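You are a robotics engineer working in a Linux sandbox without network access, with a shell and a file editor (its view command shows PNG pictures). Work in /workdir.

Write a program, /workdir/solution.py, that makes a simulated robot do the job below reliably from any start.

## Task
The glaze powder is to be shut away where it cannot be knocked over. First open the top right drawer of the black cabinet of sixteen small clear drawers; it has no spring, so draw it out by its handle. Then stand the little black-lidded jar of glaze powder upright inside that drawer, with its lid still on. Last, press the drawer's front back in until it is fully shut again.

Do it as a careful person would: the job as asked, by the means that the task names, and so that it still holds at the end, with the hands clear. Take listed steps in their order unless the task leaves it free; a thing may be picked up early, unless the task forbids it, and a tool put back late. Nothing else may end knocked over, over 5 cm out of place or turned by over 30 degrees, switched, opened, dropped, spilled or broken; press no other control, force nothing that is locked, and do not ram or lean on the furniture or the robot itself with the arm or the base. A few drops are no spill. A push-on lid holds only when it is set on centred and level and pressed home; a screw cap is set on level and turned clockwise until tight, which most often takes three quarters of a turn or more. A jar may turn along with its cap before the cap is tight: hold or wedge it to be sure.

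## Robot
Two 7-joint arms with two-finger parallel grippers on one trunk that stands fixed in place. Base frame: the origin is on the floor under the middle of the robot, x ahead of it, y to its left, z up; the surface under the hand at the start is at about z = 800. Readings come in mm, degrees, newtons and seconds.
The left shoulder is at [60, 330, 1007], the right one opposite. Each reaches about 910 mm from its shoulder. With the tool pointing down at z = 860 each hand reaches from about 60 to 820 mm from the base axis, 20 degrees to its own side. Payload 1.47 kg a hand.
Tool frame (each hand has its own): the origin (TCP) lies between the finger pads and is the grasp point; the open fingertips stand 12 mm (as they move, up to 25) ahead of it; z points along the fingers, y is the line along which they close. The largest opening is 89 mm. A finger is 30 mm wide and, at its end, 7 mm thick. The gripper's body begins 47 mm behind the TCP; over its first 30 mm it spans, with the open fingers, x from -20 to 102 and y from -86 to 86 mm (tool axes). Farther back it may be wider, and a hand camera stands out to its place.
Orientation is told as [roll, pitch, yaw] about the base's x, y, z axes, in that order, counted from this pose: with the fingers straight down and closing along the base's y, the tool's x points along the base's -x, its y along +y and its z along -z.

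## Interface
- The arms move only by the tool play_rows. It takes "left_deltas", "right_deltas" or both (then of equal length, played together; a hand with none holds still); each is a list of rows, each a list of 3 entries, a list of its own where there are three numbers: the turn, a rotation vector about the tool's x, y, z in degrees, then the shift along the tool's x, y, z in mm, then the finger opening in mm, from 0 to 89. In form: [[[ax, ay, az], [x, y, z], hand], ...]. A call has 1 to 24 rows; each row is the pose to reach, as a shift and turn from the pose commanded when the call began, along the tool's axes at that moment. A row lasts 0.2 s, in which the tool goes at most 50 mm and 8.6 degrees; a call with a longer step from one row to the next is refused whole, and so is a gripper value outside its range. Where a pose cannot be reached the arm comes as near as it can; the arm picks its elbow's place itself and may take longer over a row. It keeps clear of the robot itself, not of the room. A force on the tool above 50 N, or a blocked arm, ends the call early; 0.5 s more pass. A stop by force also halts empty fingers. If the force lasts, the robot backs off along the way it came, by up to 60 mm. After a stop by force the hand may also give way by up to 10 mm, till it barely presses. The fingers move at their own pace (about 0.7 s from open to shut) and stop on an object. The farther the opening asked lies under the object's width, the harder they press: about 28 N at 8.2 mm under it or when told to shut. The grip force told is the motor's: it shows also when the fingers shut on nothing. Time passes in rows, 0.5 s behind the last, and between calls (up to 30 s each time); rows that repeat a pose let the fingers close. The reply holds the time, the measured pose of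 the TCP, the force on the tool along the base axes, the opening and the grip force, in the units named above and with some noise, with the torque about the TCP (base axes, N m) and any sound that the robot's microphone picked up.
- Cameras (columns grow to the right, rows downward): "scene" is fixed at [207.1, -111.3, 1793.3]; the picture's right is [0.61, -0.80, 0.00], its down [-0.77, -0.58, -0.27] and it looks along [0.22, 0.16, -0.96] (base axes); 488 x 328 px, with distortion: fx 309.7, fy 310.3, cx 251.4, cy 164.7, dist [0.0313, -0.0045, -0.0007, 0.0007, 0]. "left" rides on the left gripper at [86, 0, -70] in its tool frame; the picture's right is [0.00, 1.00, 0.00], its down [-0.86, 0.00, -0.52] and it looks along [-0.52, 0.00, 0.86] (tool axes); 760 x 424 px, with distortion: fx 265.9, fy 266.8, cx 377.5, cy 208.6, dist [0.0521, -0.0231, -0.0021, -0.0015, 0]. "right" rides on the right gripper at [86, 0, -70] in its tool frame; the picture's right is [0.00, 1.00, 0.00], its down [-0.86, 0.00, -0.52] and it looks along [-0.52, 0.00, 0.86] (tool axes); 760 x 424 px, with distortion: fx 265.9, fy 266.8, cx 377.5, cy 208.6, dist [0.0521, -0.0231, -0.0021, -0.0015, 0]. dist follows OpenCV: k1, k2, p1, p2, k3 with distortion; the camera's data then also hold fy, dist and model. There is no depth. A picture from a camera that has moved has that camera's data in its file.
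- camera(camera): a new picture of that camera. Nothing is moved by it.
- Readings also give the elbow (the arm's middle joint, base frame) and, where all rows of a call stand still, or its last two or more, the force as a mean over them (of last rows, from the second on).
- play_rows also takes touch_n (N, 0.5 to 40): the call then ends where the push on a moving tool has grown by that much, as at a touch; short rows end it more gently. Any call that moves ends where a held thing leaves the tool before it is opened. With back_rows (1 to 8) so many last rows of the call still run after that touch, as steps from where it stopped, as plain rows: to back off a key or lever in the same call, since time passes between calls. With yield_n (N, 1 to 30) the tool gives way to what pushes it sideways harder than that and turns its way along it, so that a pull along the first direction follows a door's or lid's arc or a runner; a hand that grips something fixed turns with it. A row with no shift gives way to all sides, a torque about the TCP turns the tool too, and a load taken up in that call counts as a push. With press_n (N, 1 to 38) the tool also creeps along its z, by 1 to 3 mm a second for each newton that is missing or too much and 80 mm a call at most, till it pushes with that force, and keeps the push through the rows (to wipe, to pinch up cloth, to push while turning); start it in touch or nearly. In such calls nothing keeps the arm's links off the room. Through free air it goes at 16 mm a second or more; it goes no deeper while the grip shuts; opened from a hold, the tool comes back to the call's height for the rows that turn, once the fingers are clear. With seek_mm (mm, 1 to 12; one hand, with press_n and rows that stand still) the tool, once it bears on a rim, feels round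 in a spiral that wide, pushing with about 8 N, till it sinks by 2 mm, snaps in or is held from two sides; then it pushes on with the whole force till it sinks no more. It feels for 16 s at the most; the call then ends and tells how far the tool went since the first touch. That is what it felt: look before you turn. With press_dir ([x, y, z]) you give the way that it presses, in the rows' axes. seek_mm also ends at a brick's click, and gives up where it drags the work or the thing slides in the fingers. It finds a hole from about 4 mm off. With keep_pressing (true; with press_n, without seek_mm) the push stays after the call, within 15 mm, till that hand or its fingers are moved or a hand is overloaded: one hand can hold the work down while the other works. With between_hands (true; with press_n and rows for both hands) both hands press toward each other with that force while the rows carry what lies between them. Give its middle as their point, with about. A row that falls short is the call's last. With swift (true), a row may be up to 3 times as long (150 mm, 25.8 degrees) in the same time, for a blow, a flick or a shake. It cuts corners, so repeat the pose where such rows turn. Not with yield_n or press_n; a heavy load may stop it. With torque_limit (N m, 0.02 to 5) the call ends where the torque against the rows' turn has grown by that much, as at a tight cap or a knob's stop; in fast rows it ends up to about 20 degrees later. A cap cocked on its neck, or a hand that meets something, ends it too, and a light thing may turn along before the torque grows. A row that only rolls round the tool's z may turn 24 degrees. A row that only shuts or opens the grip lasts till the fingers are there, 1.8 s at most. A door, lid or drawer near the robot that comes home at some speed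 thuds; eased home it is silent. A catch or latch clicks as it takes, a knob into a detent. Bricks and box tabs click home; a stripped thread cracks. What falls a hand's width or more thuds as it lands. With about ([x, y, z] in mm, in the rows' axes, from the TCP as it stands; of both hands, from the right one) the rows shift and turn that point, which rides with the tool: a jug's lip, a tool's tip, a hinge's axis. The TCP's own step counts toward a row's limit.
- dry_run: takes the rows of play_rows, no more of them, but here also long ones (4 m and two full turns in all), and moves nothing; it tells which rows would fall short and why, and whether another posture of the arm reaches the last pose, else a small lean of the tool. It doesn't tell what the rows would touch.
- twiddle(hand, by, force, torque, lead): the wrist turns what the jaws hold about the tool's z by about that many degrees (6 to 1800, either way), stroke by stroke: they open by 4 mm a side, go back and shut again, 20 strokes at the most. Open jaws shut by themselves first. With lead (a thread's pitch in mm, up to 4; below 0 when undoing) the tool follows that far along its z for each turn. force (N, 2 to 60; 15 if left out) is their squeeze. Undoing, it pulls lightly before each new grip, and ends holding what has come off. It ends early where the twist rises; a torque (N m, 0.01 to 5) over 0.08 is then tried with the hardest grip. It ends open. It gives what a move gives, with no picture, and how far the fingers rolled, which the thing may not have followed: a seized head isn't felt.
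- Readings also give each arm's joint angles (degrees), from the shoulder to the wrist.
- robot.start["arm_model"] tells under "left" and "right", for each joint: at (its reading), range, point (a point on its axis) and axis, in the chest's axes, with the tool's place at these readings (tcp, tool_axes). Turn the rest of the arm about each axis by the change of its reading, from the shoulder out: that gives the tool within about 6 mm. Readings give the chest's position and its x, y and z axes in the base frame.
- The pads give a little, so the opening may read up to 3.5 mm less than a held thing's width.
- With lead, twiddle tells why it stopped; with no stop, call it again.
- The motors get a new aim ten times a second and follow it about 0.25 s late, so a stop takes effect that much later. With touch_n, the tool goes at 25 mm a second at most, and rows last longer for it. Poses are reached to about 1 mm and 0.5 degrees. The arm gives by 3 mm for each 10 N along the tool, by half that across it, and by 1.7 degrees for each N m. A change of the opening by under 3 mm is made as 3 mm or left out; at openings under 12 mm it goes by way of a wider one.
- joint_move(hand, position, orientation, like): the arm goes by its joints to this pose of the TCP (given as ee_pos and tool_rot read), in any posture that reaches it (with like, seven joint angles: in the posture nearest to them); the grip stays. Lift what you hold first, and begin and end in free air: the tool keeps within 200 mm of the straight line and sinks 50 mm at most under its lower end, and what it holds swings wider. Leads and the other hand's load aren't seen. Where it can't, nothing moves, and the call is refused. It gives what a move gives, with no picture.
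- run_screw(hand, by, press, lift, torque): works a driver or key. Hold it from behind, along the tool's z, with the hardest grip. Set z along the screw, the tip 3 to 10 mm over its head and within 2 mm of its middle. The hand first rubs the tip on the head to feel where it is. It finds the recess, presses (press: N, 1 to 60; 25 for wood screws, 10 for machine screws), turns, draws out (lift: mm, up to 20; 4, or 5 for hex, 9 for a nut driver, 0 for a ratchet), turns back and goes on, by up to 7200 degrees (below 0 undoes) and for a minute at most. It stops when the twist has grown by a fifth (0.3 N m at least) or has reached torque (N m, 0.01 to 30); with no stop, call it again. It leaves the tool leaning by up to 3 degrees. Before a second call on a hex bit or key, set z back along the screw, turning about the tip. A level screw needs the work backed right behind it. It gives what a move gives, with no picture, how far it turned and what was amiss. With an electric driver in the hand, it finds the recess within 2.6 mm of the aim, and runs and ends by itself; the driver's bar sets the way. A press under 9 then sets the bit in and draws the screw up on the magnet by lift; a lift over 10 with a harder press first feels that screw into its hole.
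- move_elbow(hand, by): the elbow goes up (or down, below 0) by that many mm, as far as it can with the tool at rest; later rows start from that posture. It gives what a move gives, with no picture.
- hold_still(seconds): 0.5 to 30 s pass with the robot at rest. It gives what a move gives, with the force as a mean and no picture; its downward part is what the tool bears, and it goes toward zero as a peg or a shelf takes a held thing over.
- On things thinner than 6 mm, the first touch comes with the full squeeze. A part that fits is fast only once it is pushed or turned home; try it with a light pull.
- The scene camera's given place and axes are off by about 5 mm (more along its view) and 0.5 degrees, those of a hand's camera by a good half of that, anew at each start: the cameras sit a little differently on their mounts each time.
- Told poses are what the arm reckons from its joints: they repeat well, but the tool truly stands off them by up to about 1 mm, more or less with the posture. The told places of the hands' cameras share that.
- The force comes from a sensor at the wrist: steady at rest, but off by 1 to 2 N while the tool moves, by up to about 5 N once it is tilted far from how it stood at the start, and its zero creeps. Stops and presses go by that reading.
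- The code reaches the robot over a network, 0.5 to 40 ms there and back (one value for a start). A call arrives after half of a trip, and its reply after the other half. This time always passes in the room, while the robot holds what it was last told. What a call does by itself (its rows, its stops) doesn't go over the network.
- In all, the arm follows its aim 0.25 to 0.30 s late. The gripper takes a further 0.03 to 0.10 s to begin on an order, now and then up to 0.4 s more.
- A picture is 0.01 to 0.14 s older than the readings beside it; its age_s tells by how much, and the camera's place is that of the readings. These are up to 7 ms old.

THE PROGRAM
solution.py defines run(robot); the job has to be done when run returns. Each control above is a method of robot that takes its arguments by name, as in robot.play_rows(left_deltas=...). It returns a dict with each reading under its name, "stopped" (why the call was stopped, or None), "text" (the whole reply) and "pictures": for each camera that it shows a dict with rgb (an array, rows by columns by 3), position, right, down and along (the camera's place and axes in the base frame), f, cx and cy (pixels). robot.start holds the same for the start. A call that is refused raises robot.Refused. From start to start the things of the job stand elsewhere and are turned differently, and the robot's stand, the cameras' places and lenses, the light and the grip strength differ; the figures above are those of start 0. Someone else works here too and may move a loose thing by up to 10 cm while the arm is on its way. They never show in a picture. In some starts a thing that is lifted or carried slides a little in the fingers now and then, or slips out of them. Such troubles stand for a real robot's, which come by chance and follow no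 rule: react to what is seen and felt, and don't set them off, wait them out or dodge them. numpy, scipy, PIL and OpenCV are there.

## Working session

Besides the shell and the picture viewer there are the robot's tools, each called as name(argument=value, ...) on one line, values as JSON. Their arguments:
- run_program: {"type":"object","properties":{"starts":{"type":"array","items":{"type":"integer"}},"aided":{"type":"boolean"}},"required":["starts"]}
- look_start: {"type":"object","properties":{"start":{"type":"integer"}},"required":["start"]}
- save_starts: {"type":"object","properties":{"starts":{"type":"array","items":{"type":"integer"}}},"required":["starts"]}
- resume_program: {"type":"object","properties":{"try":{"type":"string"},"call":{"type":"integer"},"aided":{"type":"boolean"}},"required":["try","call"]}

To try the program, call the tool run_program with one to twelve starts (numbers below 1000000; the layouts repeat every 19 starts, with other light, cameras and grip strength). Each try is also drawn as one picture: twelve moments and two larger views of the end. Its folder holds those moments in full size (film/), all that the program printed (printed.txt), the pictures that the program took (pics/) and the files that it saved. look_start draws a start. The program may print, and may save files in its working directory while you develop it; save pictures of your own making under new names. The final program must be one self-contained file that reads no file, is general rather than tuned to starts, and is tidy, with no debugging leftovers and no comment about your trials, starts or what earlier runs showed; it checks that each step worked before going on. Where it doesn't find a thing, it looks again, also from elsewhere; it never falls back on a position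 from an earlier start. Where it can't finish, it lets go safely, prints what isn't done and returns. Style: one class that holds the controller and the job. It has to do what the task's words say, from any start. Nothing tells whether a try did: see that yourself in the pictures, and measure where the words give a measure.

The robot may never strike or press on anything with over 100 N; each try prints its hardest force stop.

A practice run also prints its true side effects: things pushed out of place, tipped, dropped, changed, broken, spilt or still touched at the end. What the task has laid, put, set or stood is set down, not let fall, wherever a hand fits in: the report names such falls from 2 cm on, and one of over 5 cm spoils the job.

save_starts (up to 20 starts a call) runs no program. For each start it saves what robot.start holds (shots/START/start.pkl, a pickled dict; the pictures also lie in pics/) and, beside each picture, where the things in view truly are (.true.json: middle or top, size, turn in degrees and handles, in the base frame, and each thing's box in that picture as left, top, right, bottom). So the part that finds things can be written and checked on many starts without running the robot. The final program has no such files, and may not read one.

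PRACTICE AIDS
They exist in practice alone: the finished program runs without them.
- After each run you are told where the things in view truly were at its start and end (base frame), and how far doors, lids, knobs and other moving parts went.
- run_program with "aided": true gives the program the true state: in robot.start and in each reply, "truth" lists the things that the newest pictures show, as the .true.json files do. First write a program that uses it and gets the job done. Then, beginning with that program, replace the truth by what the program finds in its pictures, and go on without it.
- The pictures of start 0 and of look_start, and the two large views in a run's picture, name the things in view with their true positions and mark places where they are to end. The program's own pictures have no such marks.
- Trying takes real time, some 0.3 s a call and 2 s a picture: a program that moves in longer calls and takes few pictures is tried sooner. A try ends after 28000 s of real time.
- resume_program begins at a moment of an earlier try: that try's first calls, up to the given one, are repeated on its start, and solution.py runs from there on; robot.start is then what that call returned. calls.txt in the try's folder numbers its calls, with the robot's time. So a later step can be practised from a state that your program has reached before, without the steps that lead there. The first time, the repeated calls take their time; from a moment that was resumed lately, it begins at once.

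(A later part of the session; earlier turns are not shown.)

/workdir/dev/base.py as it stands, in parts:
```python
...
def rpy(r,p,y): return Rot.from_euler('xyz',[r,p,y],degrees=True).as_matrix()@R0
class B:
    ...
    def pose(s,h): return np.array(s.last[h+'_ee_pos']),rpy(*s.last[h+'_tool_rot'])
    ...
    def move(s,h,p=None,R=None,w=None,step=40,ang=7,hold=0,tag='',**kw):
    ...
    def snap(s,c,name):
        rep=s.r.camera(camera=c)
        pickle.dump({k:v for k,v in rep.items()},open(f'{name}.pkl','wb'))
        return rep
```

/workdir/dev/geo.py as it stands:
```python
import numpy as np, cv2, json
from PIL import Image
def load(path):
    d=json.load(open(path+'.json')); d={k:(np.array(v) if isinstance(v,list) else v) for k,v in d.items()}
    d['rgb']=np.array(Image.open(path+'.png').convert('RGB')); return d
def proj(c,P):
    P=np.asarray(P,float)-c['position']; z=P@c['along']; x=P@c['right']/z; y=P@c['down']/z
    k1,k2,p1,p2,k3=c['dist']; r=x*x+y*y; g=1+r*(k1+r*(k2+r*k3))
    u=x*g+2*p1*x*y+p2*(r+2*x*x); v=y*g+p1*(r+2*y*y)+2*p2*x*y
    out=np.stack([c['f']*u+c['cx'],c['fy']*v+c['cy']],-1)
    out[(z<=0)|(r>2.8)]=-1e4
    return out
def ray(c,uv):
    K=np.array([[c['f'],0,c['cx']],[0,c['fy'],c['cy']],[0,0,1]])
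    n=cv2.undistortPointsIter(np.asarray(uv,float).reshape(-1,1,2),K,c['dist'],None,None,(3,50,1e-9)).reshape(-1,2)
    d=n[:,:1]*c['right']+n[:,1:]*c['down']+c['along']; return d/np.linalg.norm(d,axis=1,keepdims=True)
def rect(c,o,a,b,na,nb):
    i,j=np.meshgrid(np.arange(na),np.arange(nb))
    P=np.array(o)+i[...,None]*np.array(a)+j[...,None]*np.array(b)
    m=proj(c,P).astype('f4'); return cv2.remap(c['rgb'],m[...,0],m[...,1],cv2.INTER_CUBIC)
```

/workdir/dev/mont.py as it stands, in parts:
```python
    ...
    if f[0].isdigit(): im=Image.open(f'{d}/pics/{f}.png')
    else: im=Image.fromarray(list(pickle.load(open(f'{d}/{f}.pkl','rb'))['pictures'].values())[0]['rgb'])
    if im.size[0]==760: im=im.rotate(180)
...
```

View /tmp/z.png

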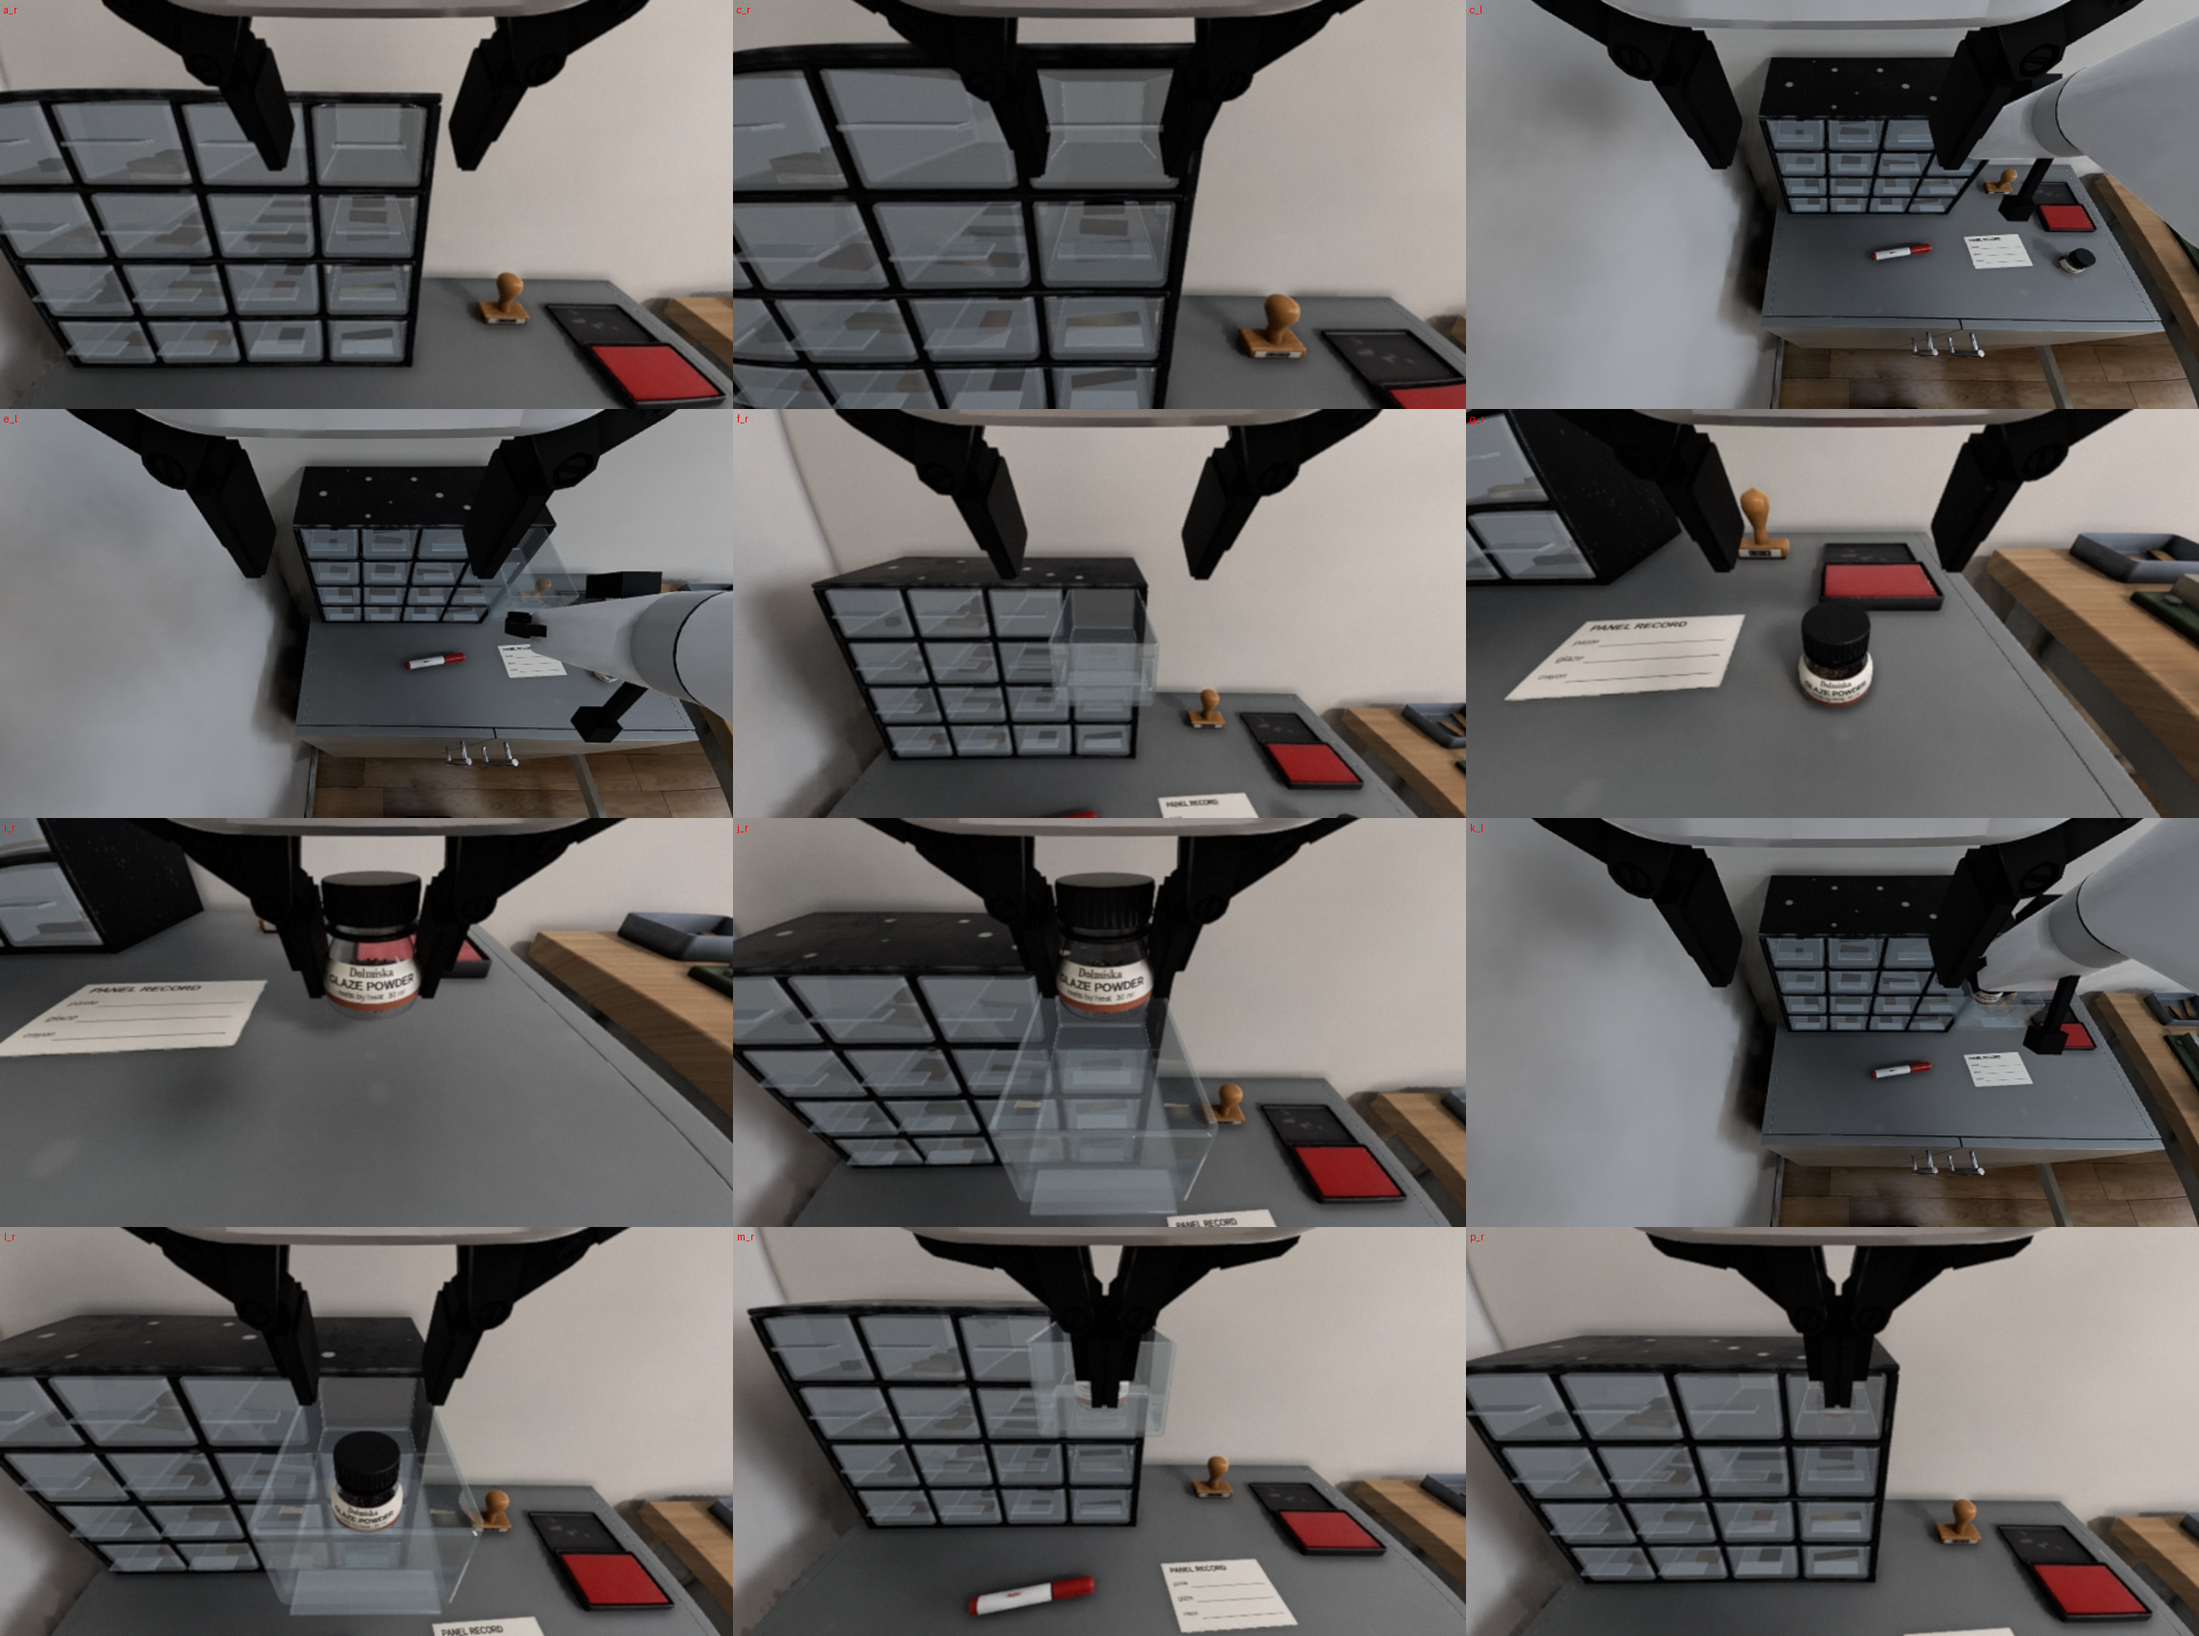

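```bash
cd /workdir; cat > /tmp/a.py <<'EOF'
import sys,pickle; sys.path.insert(0,'dev')
from geo import *; from base import rpy
def L(n): 
    r=pickle.load(open(f'runs/003_start18/{n}.pkl','rb')); return list(r['pictures'].values())[0]
out=[];s=6
c=L('j_r')
r=rect(c,[617,24+65,1113+85],[0,-1/s,0],[0,0,-1/s],130*s,110*s).copy()
r=np.clip(255*(r/170.)**.6,0,255).astype('u1')
for y in range(-60,61,10): cv2.line(r,((65-y)*s,0),((65-y)*s,12),(255,0,0)); cv2.putText(r,str(y),((65-y)*s+2,22),0,.4,(255,0,0))
for z in range(-10,81,10): cv2.line(r,(0,(85-z)*s),(130*s,(85-z)*s),(255,0,0)); cv2.putText(r,str(z),(14,(85-z)*s),0,.4,(255,0,0))
out.append(r)
c=L('l_r'); R=rpy(-.1,-22.2,0); p=np.array([615.3,22.5,1138.3])
r=rect(c,p+R@[12,65,-75],R@[0,-1/s,0],R@[0,0,1/s],130*s,110*s).copy()
r=np.clip(255*(r/170.)**.6,0,255).astype('u1')
for y in range(-60,61,10): cv2.line(r,((65-y)*s,0),((65-y)*s,660),(255,0,0)); cv2.putText(r,str(y),((65-y)*s+2,22),0,.4,(255,0,0))
for z in range(-70,31,10): cv2.line(r,(0,(75+z)*s),(130*s,(75+z)*s),(255,0,0)); cv2.putText(r,str(z),(14,(75+z)*s),0,.4,(255,0,0))
out.append(r)
Image.fromarray(np.hstack(out)).save('/tmp/z.png')
EOF
python3 /tmp/a.py
```

```text
(no output)
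```

View /tmp/z.png

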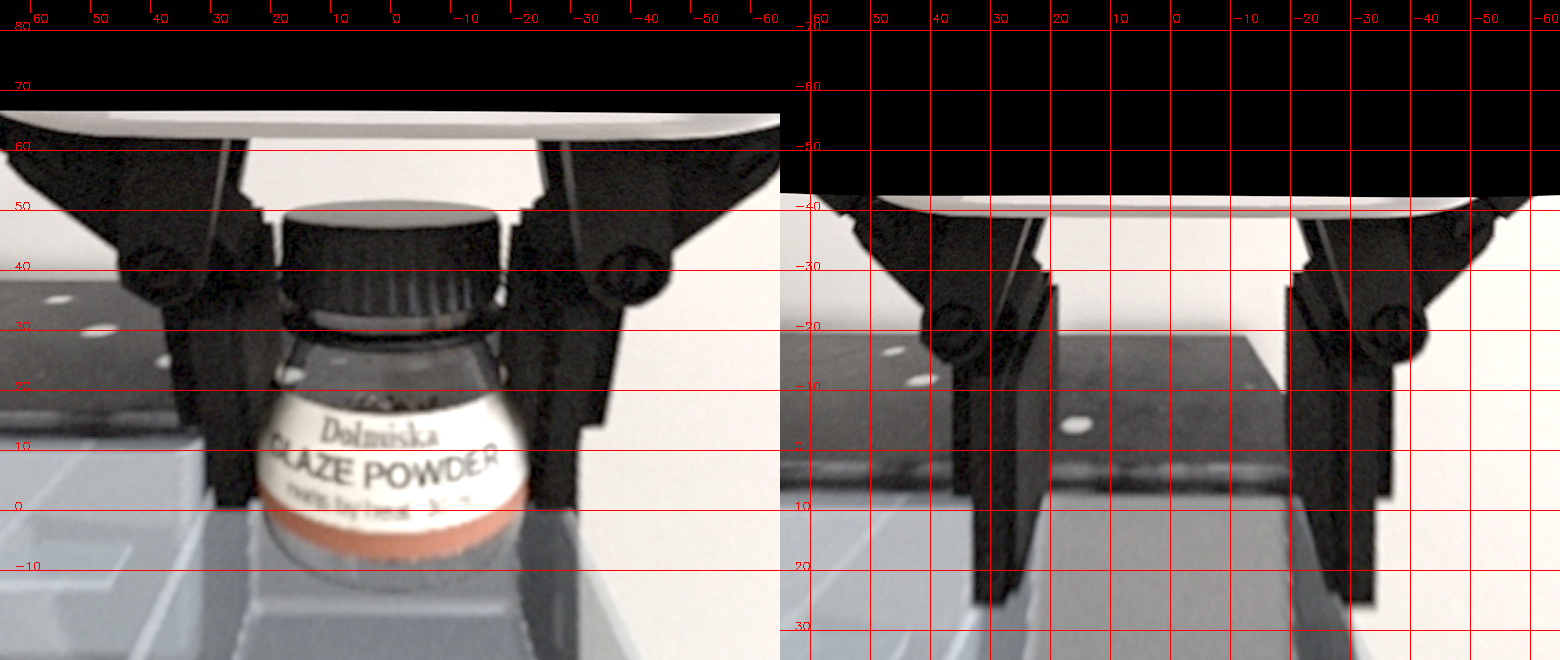

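```bash
cd /workdir; cat dev/base.py > solution.py; cat >> solution.py <<'EOF'
def run(robot):
    b=B(robot)
    T={t['name']:t for t in robot.start['truth']}
    H=np.array(T['top right parts cabinet drawer']['handles'][0])
    F=H+[9.5,0,0]
    st={}
    def show(h,tag=''):
        l=b.last
        for t in l['truth']: st[t['name']]=t
        j=st['glaze powder jar']; d=st['top right parts cabinet drawer']
        print(tag,l['time'],l[h+'_ee_pos'],l[h+'_tool_rot'],'F',l[h+'_force'],'M',l[h+'_moment'],'w',l[h+'_width'],'g',l[h+'_grasp_force'],'q',[round(q) for q in l[h+'_joint angles']],'| D',d['now'],'J',j['centre'],j['tilt'],(l['stopped'] or '')[8:90],l.get('heard',''))
    b.show=show
    def jar():
        rep=b.snap('right',f'p{b.n}'); b.n+=1
        for t in rep['truth']: st[t['name']]=t
        return np.array(st['glaze powder jar']['centre'])
    b.move('left',[450,250,1290],rpy(0,0,10),tag='park')
    R=rpy(0,-30,0)
    def tcp(corner,R,tip):
        return corner-R@np.array([-15,0,tip])
    b.move('right',tcp(F+[-70,0,20],R,20),R,w=72,tag='view'); jar()
    b.move('right',tcp(F+[-25,3,-3],R,19),R,tag='near')
    b.move('right',tcp(F+[8,3,-3],R,19),R,step=3,touch_n=3,tag='touch')
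    p,_=b.pose('right'); print('corner',p+R@np.array([-15,0,19]))
    b.move('right',p+[-4,0,0],R,hold=1,tag='back')
    b.move('right',w=40,hold=5,yield_n=2,tag='grip')
    p,R1=b.pose('right')
    b.move('right',p+[-121,0,0],R1,step=8,tag='pull')
    b.move('right',w=72,hold=2,tag='open')
    p,_=b.pose('right')
    b.move('right',p+[-20,0,80],R,tag='away')
    J=jar()
    pitch=-float(np.clip((F[0]-570)*.2,0,30))
    az=np.degrees(np.arctan2(J[1]+330,J[0]-60))
    R=rpy(0,pitch,az-40)
    b.move('right',[J[0]-20,J[1],1100],R,w=89,tag='over'); J=jar()
    b.move('right',[J[0],J[1],920],R,tag='above'); J=jar()
    b.move('right',[J[0],J[1],885],R,tag='above2'); J=jar()
    b.move('right',[J[0],J[1],851],R,step=10,tag='down')
    b.move('right',w=20,hold=3,tag='grip'); jar()
    b.move('right',[J[0],J[1],880],R,step=10,tag='lift')
    R=rpy(0,pitch,0)
    for z in (950,1050,1165): b.move('right',[J[0],J[1],z],R,step=20,tag='rise')
    P=F+[-70,0,0]
    b.move('right',[P[0],P[1],1165],R,step=25,tag='carry'); jar()
    b.move('right',[P[0],P[1],1060],R,step=5,touch_n=3,tag='set'); jar()
    b.move('right',w=46,hold=3,tag='open')
    b.move('right',[P[0],P[1],1150],R,step=10,tag='out'); jar()
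    R=rpy(0,-28,0)
    C=F+[-121,0,17]
    b.move('right',tcp(C+[-30,0,50],R,26),R,w=0,tag='pre')
    b.move('right',tcp(C+[-15,0,0],R,26),R,step=15,tag='pre2')
    b.move('right',tcp(C+[135,0,0],R,26),R,step=7,touch_n=5,tag='home')
    p,_=b.pose('right'); print('corner',p+R@np.array([-15,0,26]))
    b.move('right',p+[-80,0,40],R,tag='away'); jar()
EOF
```

```text
(no output)
```

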